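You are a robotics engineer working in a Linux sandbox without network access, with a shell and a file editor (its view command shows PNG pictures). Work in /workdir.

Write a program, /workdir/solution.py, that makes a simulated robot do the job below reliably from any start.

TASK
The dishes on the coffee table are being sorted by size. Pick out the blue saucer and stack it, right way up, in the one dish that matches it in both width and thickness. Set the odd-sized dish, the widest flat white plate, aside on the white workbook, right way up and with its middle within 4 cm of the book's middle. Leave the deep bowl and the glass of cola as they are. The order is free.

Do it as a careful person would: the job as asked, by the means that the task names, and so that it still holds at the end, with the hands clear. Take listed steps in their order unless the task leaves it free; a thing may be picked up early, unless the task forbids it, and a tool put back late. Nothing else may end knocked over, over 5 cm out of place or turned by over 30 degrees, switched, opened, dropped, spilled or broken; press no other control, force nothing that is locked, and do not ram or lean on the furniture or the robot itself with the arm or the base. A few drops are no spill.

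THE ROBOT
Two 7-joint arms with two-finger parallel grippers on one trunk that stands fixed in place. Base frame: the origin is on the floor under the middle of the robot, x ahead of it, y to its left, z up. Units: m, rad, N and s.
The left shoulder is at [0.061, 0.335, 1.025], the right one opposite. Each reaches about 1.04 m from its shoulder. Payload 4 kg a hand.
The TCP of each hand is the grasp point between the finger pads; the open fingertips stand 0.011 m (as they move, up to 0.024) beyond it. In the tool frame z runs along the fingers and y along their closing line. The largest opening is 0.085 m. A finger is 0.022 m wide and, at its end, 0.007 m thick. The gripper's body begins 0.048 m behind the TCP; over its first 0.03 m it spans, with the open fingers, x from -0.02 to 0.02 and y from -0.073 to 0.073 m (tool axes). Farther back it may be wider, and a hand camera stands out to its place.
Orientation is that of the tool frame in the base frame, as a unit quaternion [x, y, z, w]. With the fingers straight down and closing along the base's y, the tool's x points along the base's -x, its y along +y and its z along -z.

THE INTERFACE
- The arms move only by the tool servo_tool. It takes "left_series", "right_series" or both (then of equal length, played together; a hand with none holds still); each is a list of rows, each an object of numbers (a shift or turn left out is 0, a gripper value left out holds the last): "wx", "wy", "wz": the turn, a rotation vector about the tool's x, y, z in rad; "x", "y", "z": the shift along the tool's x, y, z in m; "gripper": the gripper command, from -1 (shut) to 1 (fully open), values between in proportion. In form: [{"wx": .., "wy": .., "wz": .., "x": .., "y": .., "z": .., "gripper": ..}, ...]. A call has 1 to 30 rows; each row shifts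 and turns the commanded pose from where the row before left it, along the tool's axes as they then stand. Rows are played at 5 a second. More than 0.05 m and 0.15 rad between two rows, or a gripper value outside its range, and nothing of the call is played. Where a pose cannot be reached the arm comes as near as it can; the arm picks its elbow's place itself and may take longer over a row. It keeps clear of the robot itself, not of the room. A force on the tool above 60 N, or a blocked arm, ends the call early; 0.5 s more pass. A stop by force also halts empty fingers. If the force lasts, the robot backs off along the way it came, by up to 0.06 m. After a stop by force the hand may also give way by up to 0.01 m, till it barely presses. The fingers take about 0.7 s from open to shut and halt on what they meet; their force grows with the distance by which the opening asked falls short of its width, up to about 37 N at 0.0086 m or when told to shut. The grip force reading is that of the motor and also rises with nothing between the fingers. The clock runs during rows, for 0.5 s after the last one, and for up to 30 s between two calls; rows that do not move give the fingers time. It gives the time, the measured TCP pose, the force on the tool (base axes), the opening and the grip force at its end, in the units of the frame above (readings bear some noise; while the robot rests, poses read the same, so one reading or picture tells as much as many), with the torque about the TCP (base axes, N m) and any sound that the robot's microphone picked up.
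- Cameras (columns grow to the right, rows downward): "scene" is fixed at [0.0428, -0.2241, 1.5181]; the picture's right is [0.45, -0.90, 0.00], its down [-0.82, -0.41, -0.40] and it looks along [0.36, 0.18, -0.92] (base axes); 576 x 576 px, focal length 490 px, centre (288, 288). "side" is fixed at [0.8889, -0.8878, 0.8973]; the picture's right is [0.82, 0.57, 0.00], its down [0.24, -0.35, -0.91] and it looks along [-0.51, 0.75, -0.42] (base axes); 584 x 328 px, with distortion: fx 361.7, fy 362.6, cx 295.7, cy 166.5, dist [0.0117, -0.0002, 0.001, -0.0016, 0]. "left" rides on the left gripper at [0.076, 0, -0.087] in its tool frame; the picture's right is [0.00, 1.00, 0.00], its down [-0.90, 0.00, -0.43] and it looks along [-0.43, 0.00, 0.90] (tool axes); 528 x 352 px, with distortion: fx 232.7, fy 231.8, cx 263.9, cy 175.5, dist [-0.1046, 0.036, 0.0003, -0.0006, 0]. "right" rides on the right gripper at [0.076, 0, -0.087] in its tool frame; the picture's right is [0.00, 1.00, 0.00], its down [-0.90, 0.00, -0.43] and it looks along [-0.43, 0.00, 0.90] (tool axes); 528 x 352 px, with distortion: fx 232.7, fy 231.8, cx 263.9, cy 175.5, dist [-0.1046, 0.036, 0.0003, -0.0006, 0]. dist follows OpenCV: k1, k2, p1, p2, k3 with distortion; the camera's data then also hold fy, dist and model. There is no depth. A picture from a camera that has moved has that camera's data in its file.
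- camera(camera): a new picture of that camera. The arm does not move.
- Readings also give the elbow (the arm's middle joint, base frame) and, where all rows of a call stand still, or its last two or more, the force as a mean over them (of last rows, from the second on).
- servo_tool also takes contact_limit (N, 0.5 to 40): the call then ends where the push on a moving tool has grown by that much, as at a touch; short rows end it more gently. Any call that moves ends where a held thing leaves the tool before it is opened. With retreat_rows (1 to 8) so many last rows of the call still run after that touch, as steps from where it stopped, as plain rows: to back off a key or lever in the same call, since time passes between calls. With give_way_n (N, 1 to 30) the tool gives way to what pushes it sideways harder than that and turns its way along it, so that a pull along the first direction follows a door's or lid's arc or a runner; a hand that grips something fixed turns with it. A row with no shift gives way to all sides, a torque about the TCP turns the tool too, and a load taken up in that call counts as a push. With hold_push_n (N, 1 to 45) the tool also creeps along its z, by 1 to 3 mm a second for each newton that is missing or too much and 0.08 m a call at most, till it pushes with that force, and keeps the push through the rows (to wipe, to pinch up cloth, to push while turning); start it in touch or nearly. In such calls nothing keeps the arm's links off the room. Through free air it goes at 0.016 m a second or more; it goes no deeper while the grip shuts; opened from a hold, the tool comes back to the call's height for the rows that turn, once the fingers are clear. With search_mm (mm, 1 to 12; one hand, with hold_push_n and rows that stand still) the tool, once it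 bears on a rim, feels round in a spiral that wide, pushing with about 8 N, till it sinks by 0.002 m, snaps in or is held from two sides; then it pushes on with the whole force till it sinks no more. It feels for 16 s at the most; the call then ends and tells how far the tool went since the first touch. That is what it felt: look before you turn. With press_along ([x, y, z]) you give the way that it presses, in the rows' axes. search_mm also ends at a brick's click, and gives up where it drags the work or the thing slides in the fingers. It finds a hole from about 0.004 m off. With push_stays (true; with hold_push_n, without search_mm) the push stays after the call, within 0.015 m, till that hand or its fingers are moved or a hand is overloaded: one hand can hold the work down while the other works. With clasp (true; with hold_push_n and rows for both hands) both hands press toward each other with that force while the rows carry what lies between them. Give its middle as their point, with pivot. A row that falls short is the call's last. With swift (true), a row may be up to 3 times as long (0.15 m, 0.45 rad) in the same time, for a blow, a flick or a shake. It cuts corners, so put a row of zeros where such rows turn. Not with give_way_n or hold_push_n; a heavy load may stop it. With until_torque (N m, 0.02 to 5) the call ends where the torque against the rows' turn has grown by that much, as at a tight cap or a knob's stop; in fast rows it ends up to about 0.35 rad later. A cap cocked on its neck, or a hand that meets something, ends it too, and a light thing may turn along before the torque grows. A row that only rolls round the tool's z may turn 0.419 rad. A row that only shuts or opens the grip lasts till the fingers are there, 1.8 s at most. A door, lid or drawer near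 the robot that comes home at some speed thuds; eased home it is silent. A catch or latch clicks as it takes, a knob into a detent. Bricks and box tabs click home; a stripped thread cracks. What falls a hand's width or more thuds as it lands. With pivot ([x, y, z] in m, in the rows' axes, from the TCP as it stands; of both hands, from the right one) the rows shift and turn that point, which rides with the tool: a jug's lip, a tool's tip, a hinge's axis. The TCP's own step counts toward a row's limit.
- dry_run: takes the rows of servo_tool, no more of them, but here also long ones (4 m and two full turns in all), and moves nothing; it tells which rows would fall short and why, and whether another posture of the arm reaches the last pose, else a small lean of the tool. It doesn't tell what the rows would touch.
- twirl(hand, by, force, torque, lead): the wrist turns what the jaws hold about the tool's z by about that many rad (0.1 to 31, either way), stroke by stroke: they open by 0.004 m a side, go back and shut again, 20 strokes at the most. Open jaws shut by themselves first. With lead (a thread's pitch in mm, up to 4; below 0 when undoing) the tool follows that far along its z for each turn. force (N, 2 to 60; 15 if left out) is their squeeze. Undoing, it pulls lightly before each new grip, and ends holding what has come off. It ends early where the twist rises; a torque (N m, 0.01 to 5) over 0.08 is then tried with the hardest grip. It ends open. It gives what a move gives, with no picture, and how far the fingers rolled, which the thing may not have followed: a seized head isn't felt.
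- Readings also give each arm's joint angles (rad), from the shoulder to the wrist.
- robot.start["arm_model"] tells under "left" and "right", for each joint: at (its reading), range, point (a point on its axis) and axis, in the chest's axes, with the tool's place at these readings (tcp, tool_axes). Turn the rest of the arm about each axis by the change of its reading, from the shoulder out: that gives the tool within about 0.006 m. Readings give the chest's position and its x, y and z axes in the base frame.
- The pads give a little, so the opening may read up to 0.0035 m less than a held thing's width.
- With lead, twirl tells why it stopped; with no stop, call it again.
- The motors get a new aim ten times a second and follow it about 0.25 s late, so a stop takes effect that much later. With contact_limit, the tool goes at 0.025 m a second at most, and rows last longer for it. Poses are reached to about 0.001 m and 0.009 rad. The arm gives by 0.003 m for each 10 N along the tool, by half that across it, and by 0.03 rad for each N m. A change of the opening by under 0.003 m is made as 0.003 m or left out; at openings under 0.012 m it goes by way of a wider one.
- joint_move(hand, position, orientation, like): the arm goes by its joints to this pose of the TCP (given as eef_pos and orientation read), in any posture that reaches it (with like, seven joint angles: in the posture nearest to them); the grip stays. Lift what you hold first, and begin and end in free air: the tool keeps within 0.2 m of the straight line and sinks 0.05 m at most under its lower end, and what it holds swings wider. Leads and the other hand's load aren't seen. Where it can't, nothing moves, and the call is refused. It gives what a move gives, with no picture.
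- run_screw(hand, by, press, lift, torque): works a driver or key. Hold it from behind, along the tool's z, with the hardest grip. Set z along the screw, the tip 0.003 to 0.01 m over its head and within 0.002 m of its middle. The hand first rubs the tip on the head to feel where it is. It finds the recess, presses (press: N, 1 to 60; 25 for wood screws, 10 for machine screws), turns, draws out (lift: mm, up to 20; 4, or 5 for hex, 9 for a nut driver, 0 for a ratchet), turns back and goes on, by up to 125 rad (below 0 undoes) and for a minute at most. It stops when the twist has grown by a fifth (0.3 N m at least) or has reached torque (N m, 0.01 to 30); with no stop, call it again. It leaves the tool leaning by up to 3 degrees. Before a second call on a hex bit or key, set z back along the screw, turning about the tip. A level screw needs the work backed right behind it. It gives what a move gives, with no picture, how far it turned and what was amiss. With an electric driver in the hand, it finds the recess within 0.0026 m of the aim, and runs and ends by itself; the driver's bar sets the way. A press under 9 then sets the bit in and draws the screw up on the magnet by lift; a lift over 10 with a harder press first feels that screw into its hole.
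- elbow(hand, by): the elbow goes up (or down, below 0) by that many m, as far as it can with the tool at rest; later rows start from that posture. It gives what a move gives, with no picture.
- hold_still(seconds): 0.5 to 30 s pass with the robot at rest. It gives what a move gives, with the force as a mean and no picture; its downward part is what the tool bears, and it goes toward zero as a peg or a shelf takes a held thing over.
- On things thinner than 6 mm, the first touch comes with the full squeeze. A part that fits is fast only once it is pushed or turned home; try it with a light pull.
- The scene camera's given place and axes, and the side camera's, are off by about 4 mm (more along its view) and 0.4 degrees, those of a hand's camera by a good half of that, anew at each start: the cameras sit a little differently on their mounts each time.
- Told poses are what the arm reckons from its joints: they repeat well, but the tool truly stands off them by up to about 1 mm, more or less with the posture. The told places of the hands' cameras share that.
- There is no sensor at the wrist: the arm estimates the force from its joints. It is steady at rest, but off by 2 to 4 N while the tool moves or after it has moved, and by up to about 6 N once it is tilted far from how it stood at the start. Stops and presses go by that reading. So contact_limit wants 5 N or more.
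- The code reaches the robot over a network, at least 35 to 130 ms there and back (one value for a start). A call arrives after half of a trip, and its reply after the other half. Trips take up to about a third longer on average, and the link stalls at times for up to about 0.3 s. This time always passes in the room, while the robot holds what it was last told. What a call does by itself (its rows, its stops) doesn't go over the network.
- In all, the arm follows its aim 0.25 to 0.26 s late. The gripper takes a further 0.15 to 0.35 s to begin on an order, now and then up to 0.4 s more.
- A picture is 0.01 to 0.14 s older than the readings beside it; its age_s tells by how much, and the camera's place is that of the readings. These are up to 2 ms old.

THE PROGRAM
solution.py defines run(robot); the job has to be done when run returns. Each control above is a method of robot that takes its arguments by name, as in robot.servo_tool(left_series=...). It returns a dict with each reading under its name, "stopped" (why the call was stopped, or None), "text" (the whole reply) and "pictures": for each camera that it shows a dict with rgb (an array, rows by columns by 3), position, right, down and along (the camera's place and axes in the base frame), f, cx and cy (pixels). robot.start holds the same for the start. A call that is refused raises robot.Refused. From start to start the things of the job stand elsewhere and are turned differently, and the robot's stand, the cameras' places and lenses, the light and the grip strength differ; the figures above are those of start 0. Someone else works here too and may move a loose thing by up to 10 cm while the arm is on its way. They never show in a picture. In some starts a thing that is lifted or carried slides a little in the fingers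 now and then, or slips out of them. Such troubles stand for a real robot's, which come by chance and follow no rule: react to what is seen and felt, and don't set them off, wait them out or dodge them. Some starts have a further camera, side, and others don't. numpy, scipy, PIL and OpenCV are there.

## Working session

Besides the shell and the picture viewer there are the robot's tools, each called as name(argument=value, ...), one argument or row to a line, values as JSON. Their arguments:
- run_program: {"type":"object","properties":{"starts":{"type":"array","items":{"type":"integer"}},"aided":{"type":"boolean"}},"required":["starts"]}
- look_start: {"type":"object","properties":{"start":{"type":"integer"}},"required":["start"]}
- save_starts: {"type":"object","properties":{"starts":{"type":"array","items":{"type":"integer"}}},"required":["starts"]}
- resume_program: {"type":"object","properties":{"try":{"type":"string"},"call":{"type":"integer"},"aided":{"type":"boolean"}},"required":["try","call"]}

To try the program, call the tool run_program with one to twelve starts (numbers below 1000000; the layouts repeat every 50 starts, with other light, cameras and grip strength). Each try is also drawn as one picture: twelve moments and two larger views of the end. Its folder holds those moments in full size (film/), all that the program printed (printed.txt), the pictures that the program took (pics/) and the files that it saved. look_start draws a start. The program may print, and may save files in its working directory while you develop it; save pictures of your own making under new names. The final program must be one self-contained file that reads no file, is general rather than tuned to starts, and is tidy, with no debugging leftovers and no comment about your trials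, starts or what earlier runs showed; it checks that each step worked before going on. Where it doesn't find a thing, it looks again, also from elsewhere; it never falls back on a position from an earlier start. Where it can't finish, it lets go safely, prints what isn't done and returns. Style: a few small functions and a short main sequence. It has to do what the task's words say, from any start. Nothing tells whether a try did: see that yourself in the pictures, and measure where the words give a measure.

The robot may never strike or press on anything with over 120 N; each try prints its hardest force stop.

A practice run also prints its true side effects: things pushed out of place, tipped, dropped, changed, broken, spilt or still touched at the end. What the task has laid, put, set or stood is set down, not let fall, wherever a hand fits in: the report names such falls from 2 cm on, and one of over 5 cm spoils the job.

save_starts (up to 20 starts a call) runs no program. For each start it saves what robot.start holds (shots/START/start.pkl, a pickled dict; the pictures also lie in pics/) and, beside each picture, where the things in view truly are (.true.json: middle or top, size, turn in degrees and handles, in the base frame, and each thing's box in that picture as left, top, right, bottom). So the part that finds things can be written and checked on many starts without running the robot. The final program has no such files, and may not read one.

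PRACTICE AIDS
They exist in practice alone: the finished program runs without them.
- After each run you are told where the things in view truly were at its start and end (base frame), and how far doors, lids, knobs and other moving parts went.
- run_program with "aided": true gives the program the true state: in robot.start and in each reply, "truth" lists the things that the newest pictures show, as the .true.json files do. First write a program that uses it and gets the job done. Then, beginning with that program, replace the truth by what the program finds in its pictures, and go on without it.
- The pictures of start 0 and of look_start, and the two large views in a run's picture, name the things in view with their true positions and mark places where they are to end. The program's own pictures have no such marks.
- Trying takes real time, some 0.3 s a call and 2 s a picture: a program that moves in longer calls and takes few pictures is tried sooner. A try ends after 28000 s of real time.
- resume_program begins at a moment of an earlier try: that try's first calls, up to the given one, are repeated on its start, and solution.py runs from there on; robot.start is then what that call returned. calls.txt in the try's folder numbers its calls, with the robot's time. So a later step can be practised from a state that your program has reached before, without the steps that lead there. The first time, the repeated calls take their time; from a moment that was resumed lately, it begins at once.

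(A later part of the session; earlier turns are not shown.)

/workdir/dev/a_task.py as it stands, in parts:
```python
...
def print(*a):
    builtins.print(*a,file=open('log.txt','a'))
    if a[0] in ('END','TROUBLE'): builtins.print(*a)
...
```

run_program(
  starts=[40,41,42,43,44,45,46,47,48,49],
)

```text
start 40: the program ran to its end; ended at 152 s after 103 calls; force stops 0; side effects: none; picture: runs/035_start40/film.png
truly, at the start (base frame, m): saucer middle [0.45, 0.039, 0.466], turned -90.0 degrees; saucer top [0.483, 0.401, 0.456], turned -174.0 degrees; side plate middle [0.45, 0.039, 0.46], turned -90.0 degrees; workbook middle [0.486, -0.279, 0.457], turned -24.0 degrees; saucer middle [0.483, 0.401, 0.46], turned -174.0 degrees; cereal bowl middle [0.67, 0.199, 0.484], turned -90.0 degrees; glass middle [0.711, 0.44, 0.515], turned -90.0 degrees; coffee table middle [0.538, 0.049, 0.225], turned -92.0 degrees
truly, at the end (base frame, m): saucer middle [0.483, 0.4, 0.466], turned -74.0 degrees; saucer top [0.483, 0.401, 0.456], turned -174.0 degrees; side plate middle [0.487, -0.283, 0.474], turned -90.0 degrees; workbook middle [0.486, -0.279, 0.457], turned -24.0 degrees; saucer middle [0.483, 0.401, 0.46], turned -174.0 degrees; glass middle [0.711, 0.44, 0.515], turned -90.0 degrees
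Trouble: the fingers missed the plate.

start 41: the program ran to its end; ended at 147 s after 96 calls; force stops 0; side effects: none; picture: runs/035_start41/film.png
truly, at the start (base frame, m): saucer middle [0.376, 0.02, 0.466], turned -90.0 degrees; saucer top [0.448, 0.421, 0.456], turned 53.0 degrees; side plate middle [0.376, 0.02, 0.46], turned -90.0 degrees; workbook middle [0.509, -0.338, 0.457], turned 168.0 degrees; cereal bowl middle [0.596, 0.18, 0.484], turned -90.0 degrees; glass middle [0.637, 0.421, 0.515], turned -90.0 degrees; saucer middle [0.448, 0.421, 0.46], turned 53.0 degrees; coffee table middle [0.464, 0.03, 0.225], turned -92.0 degrees
truly, at the end (base frame, m): saucer middle [0.448, 0.417, 0.466], turned -106.0 degrees; saucer top [0.448, 0.421, 0.456], turned 53.0 degrees; side plate middle [0.51, -0.341, 0.474], turned -75.0 degrees; workbook middle [0.509, -0.338, 0.457], turned 168.0 degrees; saucer middle [0.448, 0.421, 0.46], turned 53.0 degrees; glass middle [0.637, 0.421, 0.515], turned -90.0 degrees; cereal bowl middle [0.596, 0.18, 0.484], turned -90.0 degrees

start 42: the program ran to its end; ended at 123 s after 88 calls; force stops 0; side effects: none; picture: runs/035_start42/film.png
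truly, at the start (base frame, m): saucer middle [0.55, -0.194, 0.466], turned -90.0 degrees; saucer top [0.571, 0.069, 0.456], turned 79.0 degrees; side plate middle [0.55, -0.194, 0.46], turned -90.0 degrees; workbook middle [0.616, -0.509, 0.457], turned 97.0 degrees; saucer middle [0.571, 0.069, 0.46], turned 79.0 degrees; cereal bowl middle [0.77, -0.034, 0.484], turned -90.0 degrees
truly, at the end (base frame, m): saucer middle [0.572, 0.062, 0.467], turned -90.0 degrees; saucer top [0.571, 0.069, 0.456], turned 79.0 degrees; side plate middle [0.613, -0.51, 0.474], turned -150.0 degrees; workbook middle [0.616, -0.509, 0.457], turned 97.0 degrees; saucer middle [0.571, 0.069, 0.46], turned 79.0 degrees; glass middle [0.811, 0.207, 0.515], turned -90.0 degrees

start 43: the program ran to its end; ended at 130 s after 92 calls; force stops 0; side effects: none; picture: runs/035_start43/film.png
truly, at the start (base frame, m): saucer middle [0.479, -0.08, 0.466], turned -90.0 degrees; saucer top [0.428, 0.309, 0.456], turned -54.0 degrees; side plate middle [0.479, -0.08, 0.46], turned -90.0 degrees; workbook middle [0.59, -0.356, 0.457], turned 155.0 degrees; cereal bowl middle [0.699, 0.08, 0.484], turned -90.0 degrees; saucer middle [0.428, 0.309, 0.46], turned -54.0 degrees; glass middle [0.74, 0.321, 0.515], turned -90.0 degrees; coffee table middle [0.567, -0.07, 0.225], turned -92.0 degrees
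truly, at the end (base frame, m): saucer middle [0.427, 0.306, 0.466], turned -75.0 degrees; saucer top [0.428, 0.309, 0.456], turned -54.0 degrees; side plate middle [0.592, -0.359, 0.474], turned -89.0 degrees; workbook middle [0.59, -0.356, 0.457], turned 155.0 degrees; saucer middle [0.428, 0.309, 0.46], turned -54.0 degrees; glass middle [0.74, 0.321, 0.515], turned -90.0 degrees

start 44: the program ran to its end; ended at 130 s after 94 calls; force stops 0; side effects: none; picture: runs/035_start44/film.png
truly, at the start (base frame, m): saucer middle [0.5, 0.205, 0.466], turned -90.0 degrees; saucer top [0.573, 0.57, 0.456], turned 26.0 degrees; side plate middle [0.5, 0.205, 0.46], turned -90.0 degrees; workbook middle [0.607, -0.13, 0.457], turned 150.0 degrees; saucer middle [0.573, 0.57, 0.46], turned 26.0 degrees; cereal bowl middle [0.72, 0.365, 0.484], turned -90.0 degrees; coffee table middle [0.588, 0.215, 0.225], turned -92.0 degrees; glass middle [0.761, 0.606, 0.515], turned -90.0 degrees
truly, at the end (base frame, m): saucer middle [0.569, 0.57, 0.466], turned 0.0 degrees; saucer top [0.573, 0.57, 0.456], turned 26.0 degrees; side plate middle [0.607, -0.135, 0.474], turned -120.0 degrees; workbook middle [0.607, -0.13, 0.457], turned 150.0 degrees; saucer middle [0.573, 0.57, 0.46], turned 26.0 degrees; cereal bowl middle [0.72, 0.365, 0.484], turned -90.0 degrees

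start 45: the program ran to its end; ended at 141 s after 95 calls; force stops 0; side effects: none; picture: runs/035_start45/film.png
truly, at the start (base frame, m): saucer middle [0.606, -0.03, 0.466], turned -90.0 degrees; saucer top [0.703, 0.357, 0.456], turned -62.0 degrees; side plate middle [0.606, -0.03, 0.46], turned -90.0 degrees; workbook middle [0.635, -0.375, 0.457], turned -11.0 degrees; saucer middle [0.703, 0.357, 0.46], turned -62.0 degrees; cereal bowl middle [0.826, 0.13, 0.484], turned -90.0 degrees; glass middle [0.867, 0.371, 0.515], turned -90.0 degrees; coffee table middle [0.694, -0.02, 0.225], turned -92.0 degrees
truly, at the end (base frame, m): saucer middle [0.703, 0.356, 0.466], turned -48.0 degrees; saucer top [0.703, 0.357, 0.456], turned -62.0 degrees; side plate middle [0.638, -0.378, 0.474], turned -75.0 degrees; workbook middle [0.635, -0.375, 0.457], turned -11.0 degrees; saucer middle [0.703, 0.357, 0.46], turned -62.0 degrees; glass middle [0.867, 0.371, 0.515], turned -90.0 degrees

start 46: the program ran to its end; ended at 126 s after 86 calls; force stops 0; side effects: none; picture: runs/035_start46/film.png
truly, at the start (base frame, m): saucer middle [0.5, -0.145, 0.466], turned -90.0 degrees; saucer top [0.46, 0.082, 0.456], turned -11.0 degrees; side plate middle [0.5, -0.145, 0.46], turned -90.0 degrees; workbook middle [0.557, -0.485, 0.457], turned -167.0 degrees; saucer middle [0.46, 0.082, 0.46], turned -11.0 degrees; cereal bowl middle [0.72, 0.015, 0.484], turned -90.0 degrees; coffee table middle [0.588, -0.135, 0.225], turned -92.0 degrees; glass middle [0.761, 0.256, 0.515], turned -90.0 degrees
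truly, at the end (base frame, m): saucer middle [0.461, 0.075, 0.467], turned -91.0 degrees; saucer top [0.46, 0.082, 0.456], turned -11.0 degrees; side plate middle [0.56, -0.487, 0.474], turned -106.0 degrees; workbook middle [0.557, -0.485, 0.457], turned -167.0 degrees; saucer middle [0.46, 0.082, 0.46], turned -11.0 degrees; glass middle [0.761, 0.256, 0.515], turned -90.0 degrees

start 47: the program ran to its end; ended at 137 s after 93 calls; force stops 0; side effects: none; picture: runs/035_start47/film.png
truly, at the start (base frame, m): saucer middle [0.314, -0.03, 0.466], turned -90.0 degrees; saucer top [0.295, 0.218, 0.456], turned 92.0 degrees; side plate middle [0.314, -0.03, 0.46], turned -90.0 degrees; workbook middle [0.45, -0.339, 0.457], turned -41.0 degrees; cereal bowl middle [0.534, 0.13, 0.484], turned -90.0 degrees; glass middle [0.575, 0.371, 0.515], turned -90.0 degrees; coffee table middle [0.402, -0.02, 0.225], turned -92.0 degrees; saucer middle [0.295, 0.218, 0.46], turned 92.0 degrees
truly, at the end (base frame, m): saucer middle [0.298, 0.21, 0.467], turned -74.0 degrees; saucer top [0.295, 0.218, 0.456], turned 93.0 degrees; side plate middle [0.448, -0.343, 0.474], turned -74.0 degrees; workbook middle [0.45, -0.339, 0.457], turned -41.0 degrees; glass middle [0.575, 0.371, 0.515], turned -90.0 degrees

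start 48: the program ran to its end; ended at 133 s after 95 calls; force stops 0; side effects: none; picture: runs/035_start48/film.png
truly, at the start (base frame, m): saucer middle [0.5, -0.068, 0.466], turned -90.0 degrees; saucer top [0.578, 0.319, 0.456], turned 135.0 degrees; side plate middle [0.5, -0.068, 0.46], turned -90.0 degrees; workbook middle [0.657, -0.424, 0.457], turned 87.0 degrees; saucer middle [0.578, 0.319, 0.46], turned 135.0 degrees; cereal bowl middle [0.72, 0.092, 0.484], turned -90.0 degrees; coffee table middle [0.588, -0.058, 0.225], turned -92.0 degrees; glass middle [0.761, 0.333, 0.515], turned -90.0 degrees
truly, at the end (base frame, m): saucer middle [0.579, 0.32, 0.466], turned -90.0 degrees; saucer top [0.578, 0.319, 0.456], turned 135.0 degrees; side plate middle [0.663, -0.427, 0.474], turned -75.0 degrees; workbook middle [0.657, -0.424, 0.457], turned 87.0 degrees; saucer middle [0.578, 0.319, 0.46], turned 135.0 degrees; glass middle [0.761, 0.333, 0.515], turned -90.0 degrees

start 49: the program ran to its end; ended at 134 s after 93 calls; force stops 0; side effects: none; picture: runs/035_start49/film.png
truly, at the start (base frame, m): saucer middle [0.431, -0.03, 0.466], turned -90.0 degrees; saucer top [0.532, 0.342, 0.456], turned -85.0 degrees; side plate middle [0.431, -0.03, 0.46], turned -90.0 degrees; workbook middle [0.497, -0.365, 0.457], turned -46.0 degrees; saucer middle [0.532, 0.342, 0.46], turned -85.0 degrees; cereal bowl middle [0.651, 0.13, 0.484], turned -90.0 degrees; glass middle [0.692, 0.371, 0.515], turned -90.0 degrees; coffee table middle [0.519, -0.02, 0.225], turned -92.0 degrees
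truly, at the end (base frame, m): saucer middle [0.533, 0.341, 0.466], turned -105.0 degrees; saucer top [0.532, 0.342, 0.456], turned -86.0 degrees; side plate middle [0.497, -0.368, 0.474], turned -88.0 degrees; workbook middle [0.497, -0.365, 0.457], turned -46.0 degrees; saucer middle [0.532, 0.342, 0.46], turned -86.0 degrees; glass middle [0.692, 0.371, 0.515], turned -90.0 degrees
```

View /workdir/runs/035_start40/film.png

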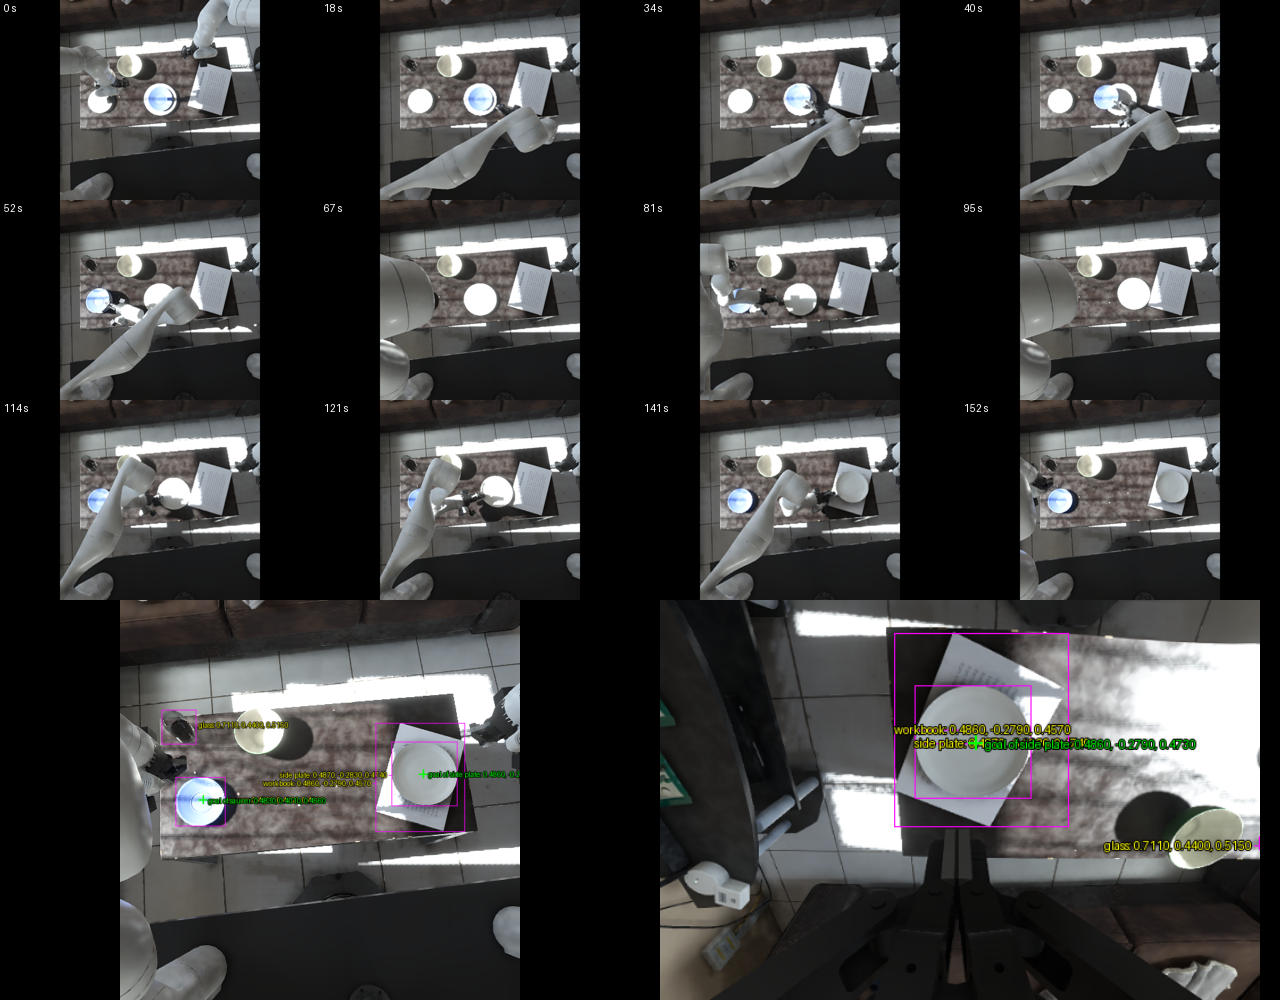

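View /workdir/runs/035_start47/film.png

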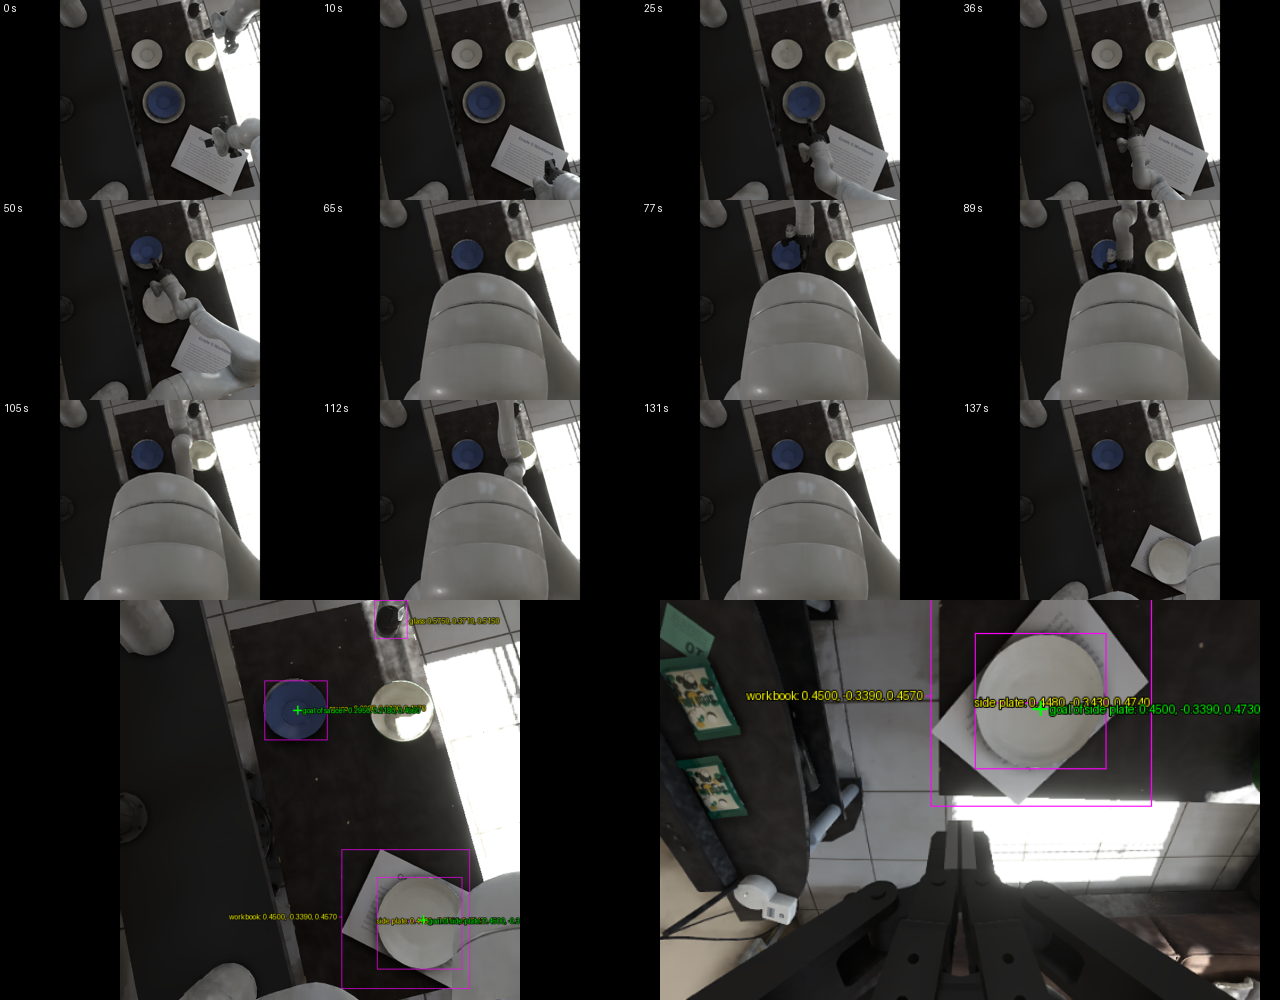

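View /workdir/runs/034_start31/film.png

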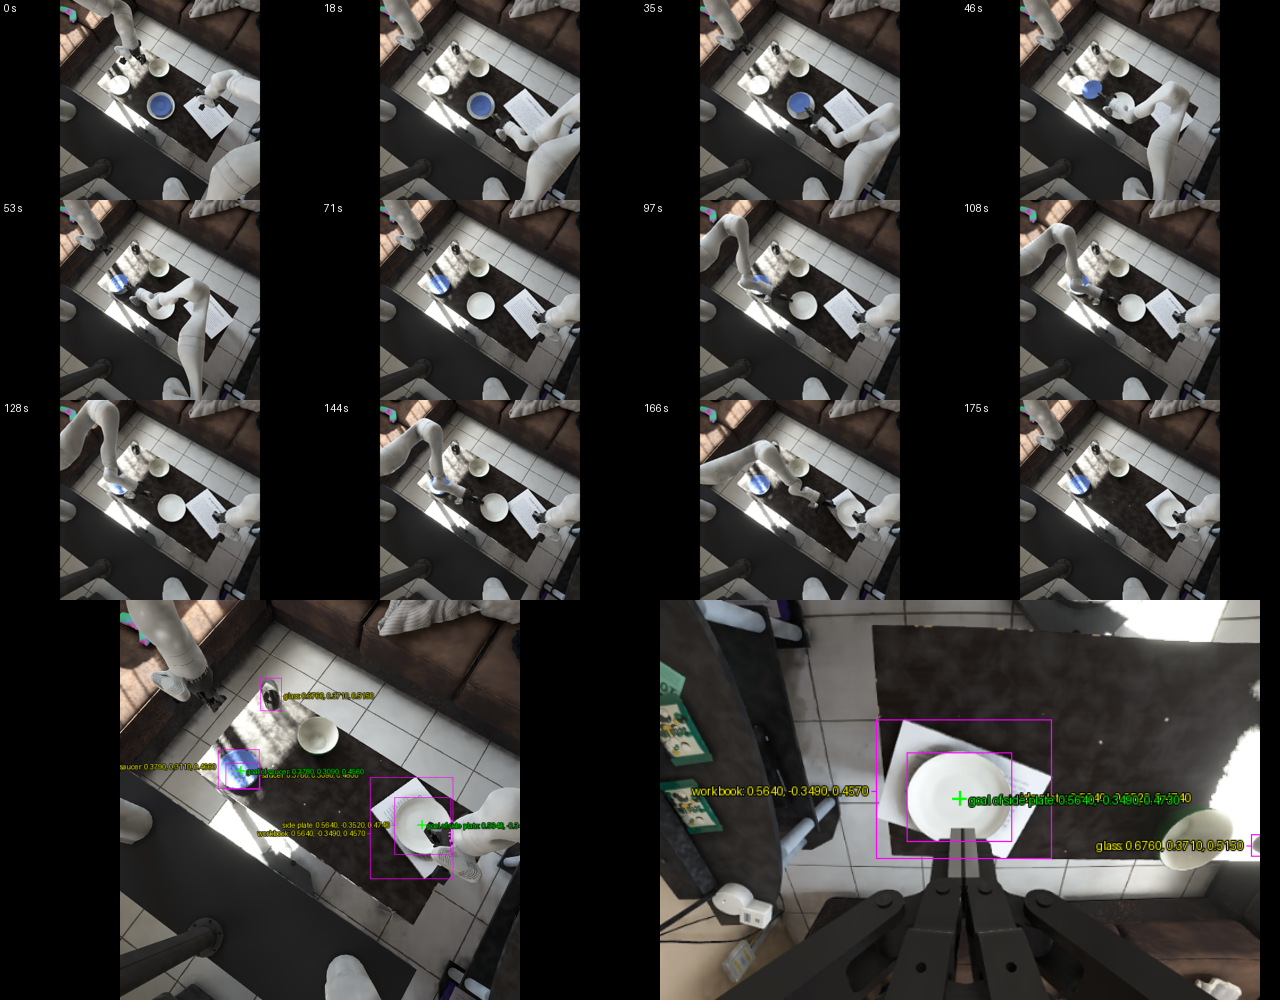

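```bash
cd /workdir && for d in runs/034_* runs/035_*; do echo "$d: $(cat $d/printed.txt | tr '\n' '|')"; done; ls runs/035_start40 runs/035_start40/pics; cat runs/035_start40/calls.txt | cut -c1-220
```

```text
runs/034_start30: Trouble: the blue saucer hangs badly.|
runs/034_start31: Trouble: the plate hangs badly.|
runs/034_start32: 
runs/034_start33: 
runs/034_start34: Trouble: the blue saucer hangs badly.|
runs/034_start35: 
runs/034_start36: 
runs/034_start37: 
runs/034_start38: 
runs/034_start39: 
runs/035_start40: Trouble: the fingers missed the plate.|
runs/035_start41: 
runs/035_start42: 
runs/035_start43: 
runs/035_start44: 
runs/035_start45: 
runs/035_start46: 
runs/035_start47: 
runs/035_start48: 
runs/035_start49: 
runs/035_start40:
calls.txt
film
film.png
pics
printed.txt
solution.py

runs/035_start40/pics:
000_left.json
000_left.png
000_right.json
000_right.png
000_scene.json
000_scene.png
000_side.json
000_side.png
006_scene.json
006_scene.png
007_left.json
007_left.png
008_right.json
008_right.png
013_scene.json
013_scene.png
014_left.json
014_left.png
015_right.json
015_right.png
023_scene.json
023_scene.png
024_left.json
024_left.png
025_right.json
025_right.png
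046_scene.json
046_scene.png
047_left.json
047_left.png
048_right.json
048_right.png
057_scene.json
057_scene.png
058_left.json
058_left.png
059_right.json
059_right.png
064_scene.json
064_scene.png
065_left.json
065_left.png
066_right.json
066_right.png
076_scene.json
076_scene.png
077_left.json
077_left.png
078_right.json
078_right.png
083_scene.json
083_scene.png
084_left.json
084_left.png
085_right.json
085_right.png
093_scene.json
093_scene.png
094_left.json
094_left.png
095_right.json
095_right.png
108_scene.json
108_scene.png
109_left.json
109_left.png
110_right.json
110_right.png
120_scene.json
120_scene.png
121_left.json
121_left.png
122_right.json
122_right.png
1 3.3 s servo_tool
2 5.1 s servo_tool
3 7.5 s servo_tool
4 9.1 s servo_tool
5 9.1 s camera
6 9.2 s camera
7 9.3 s camera
8 12.3 s dry_run
9 13.7 s servo_tool
10 18.3 s servo_tool
11 18.4 s camera
12 18.4 s camera
13 18.5 s camera
14 23.2 s servo_tool
15 27.8 s servo_tool
16 29.8 s servo_tool
17 30.9 s servo_tool
18 34.5 s servo_tool
19 34.6 s camera
20 34.6 s camera
21 34.7 s camera
22 36.4 s dry_run
23 37.1 s servo_tool
24 38.1 s servo_tool
25 39.1 s servo_tool
26 40.2 s servo_tool
27 41.2 s servo_tool
28 42.3 s servo_tool
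29 43.4 s servo_tool
30 44.4 s servo_tool
31 45.3 s servo_tool
32 46.4 s servo_tool
33 47.4 s servo_tool
34 48.3 s servo_tool
35 49.3 s servo_tool
36 50.3 s servo_tool
37 51.2 s servo_tool
38 52.2 s servo_tool
39 52.3 s camera
40 52.4 s camera
41 52.5 s camera
42 56.7 s servo_tool
43 57.9 s servo_tool
44 61.0 s servo_tool
45 62.4 s servo_tool
46 66.2 s servo_tool
47 67.4 s servo_tool
48 67.5 s camera
49 67.5 s camera
50 67.6 s camera
51 71.0 s dry_run
52 72.4 s servo_tool
53 75.9 s servo_tool
54 76.0 s camera
55 76.0 s camera
56 76.1 s camera
57 81.0 s servo_tool
58 85.6 s servo_tool
59 87.6 s servo_tool
60 88.9 s servo_tool
61 90.3 s servo_tool
62 94.9 s servo_tool
63 95.0 s camera
64 95.1 s camera
65 95.1 s camera
66 98.6 s dry_run
67 99.8 s servo_tool
68 104.5 s servo_tool
69 104.6 s camera
70 104.7 s camera
71 104.8 s camera
72 109.8 s servo_tool
73 114.3 s servo_tool
74 116.3 s servo_tool
75 117.5 s servo_tool
76 120.8 s servo_tool
77 120.9 s camera
78 121.0 s camera
79 121.1 s camera
80 122.7 s dry_run
81 123.5 s servo_tool
82 124.5 s servo_tool
83 125.4 s servo_tool
84 126.4 s servo_tool
85 127.4 s servo_tool
86 128.3 s servo_tool
87 129.3 s servo_tool
88 130.3 s servo_tool
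89 131.3 s servo_tool
90 132.3 s servo_tool
91 132.4 s camera
92 132.5 s camera
93 132.6 s camera
94 136.8 s servo_tool
95 138.0 s servo_tool
96 141.2 s servo_tool
97 142.6 s servo_tool
98 148.2 s servo_tool
99 150.0 s servo_tool
100 151.2 s servo_tool
101 151.4 s camera
102 151.5 s camera
103 151.6 s camera
```

```bash
cd /workdir && ls runs/035_start40/film runs/034_start31/film && python -c "
from PIL import Image
import glob
fs=['runs/035_start40/pics/057_scene.png']+sorted(glob.glob('runs/035_start40/film/*'))[6:8]+['runs/035_start40/pics/064_scene.png']
print(fs)
ims=[Image.open(f).convert('RGB') for f in fs]
ims=[i.resize((640,640)) for i in ims]
o=Image.new('RGB',(1280,1280))
for k,i in enumerate(ims): o.paste(i,((k%2)*640,(k//2)*640))
o.save('/tmp/s40.png')
"; grep -n "missed" -B32 -A8 solution.py
```

```text
runs/034_start31/film:
00_0s.png
01_18s.png
02_35s.png
03_46s.png
04_53s.png
05_71s.png
06_97s.png
07_108s.png
08_128s.png
09_144s.png
10_166s.png
11_175s.png

runs/035_start40/film:
00_0s.png
01_18s.png
02_34s.png
03_40s.png
04_52s.png
05_67s.png
06_81s.png
07_95s.png
08_114s.png
09_121s.png
10_141s.png
11_152s.png
['runs/035_start40/pics/057_scene.png', 'runs/035_start40/film/06_81s.png', 'runs/035_start40/film/07_95s.png', 'runs/035_start40/pics/064_scene.png']
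785-                if np.linalg.norm(arm.now[:3] - arm.post) > 0.02:
786-                    arm.go_to_post()
787-            self.look()
788-            best = np.maximum(best, [self.eyes.score(name) for name in SHAPES])
789-            if best.min() > CLEAR:
790-                break
791-        self.found = {name for name, score in zip(SHAPES, best) if score > SEEN}
792-
793-
794-# ---------------------------------------------------------------- the job
795-
796-STEPS = (("blue saucer", "white saucer", 0.008), ("plate", "workbook", 0.025))      # what, where, how near
797-POSTS = ((0, 0.33, 0.85), (0.06, 0.45, 0.82), (-0.02, 0.22, 0.88))                  # ahead, aside, height
798-TRIES = 6
799-
800-
801-def pick(cell, arm, name, heading, wary):
802-    """Takes the dish by its rim and lifts it; gives how it sits in the hand."""
803-    def way():
804-        return way_in(cell.things[name], cell.others(name), heading, arm.side)
805-
806-    arm.grip(PICK_GAP)
807-    arm.follow(transit(arm.now, standing_off(way()[0][0]), arm.shoulder)[1:], FREE)
808-    cell.look()
809-    stances, bite = way()
810-    moved = np.linalg.norm(standing_off(stances[0])[:3] - arm.now[:3]) > 0.02
811-    if moved or bite < LEAST_BITE or (wary and cell.eyes.score(name) < SEEN):
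812-        raise Trouble(f"the {name} is not where it was")
813-    arm.follow(stances[:1], FINE, contact_limit=GUARD)
814-    arm.reaches(stances[1:], FINE, contact_limit=GUARD)
815-    arm.grip(0)
816-    if not arm.holding:
817:        raise Trouble(f"the fingers missed the {name}")
818-    hold = Hold.expected(cell.things[name])
819-    arm.follow([way_up(hold, arm.now, cell.others(name), arm.side)], 0.006)
820-    return hold
821-
822-
823-def carry(cell, arm, hold, goal, wary):
824-    """Brings the dish over the goal, if wary only in a sound hold; gives how it then sits in the hand."""
825-    name, other = hold.dish.name, cell.arms[arm is cell.arms[0]]
```

View /tmp/s40.png

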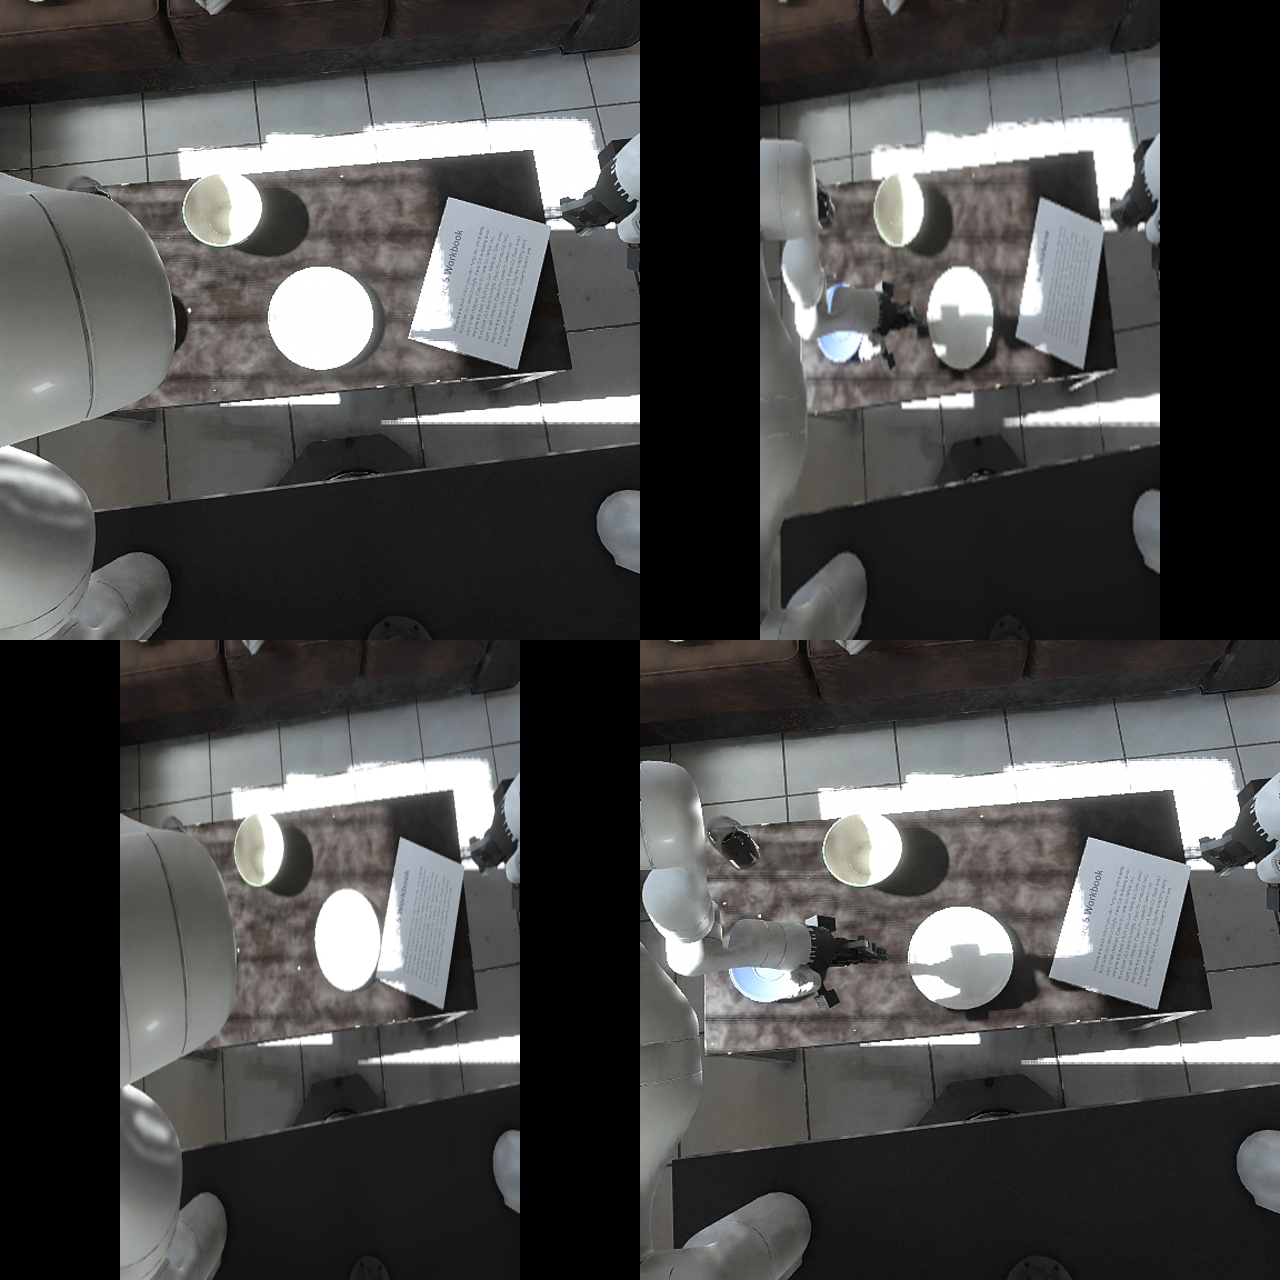

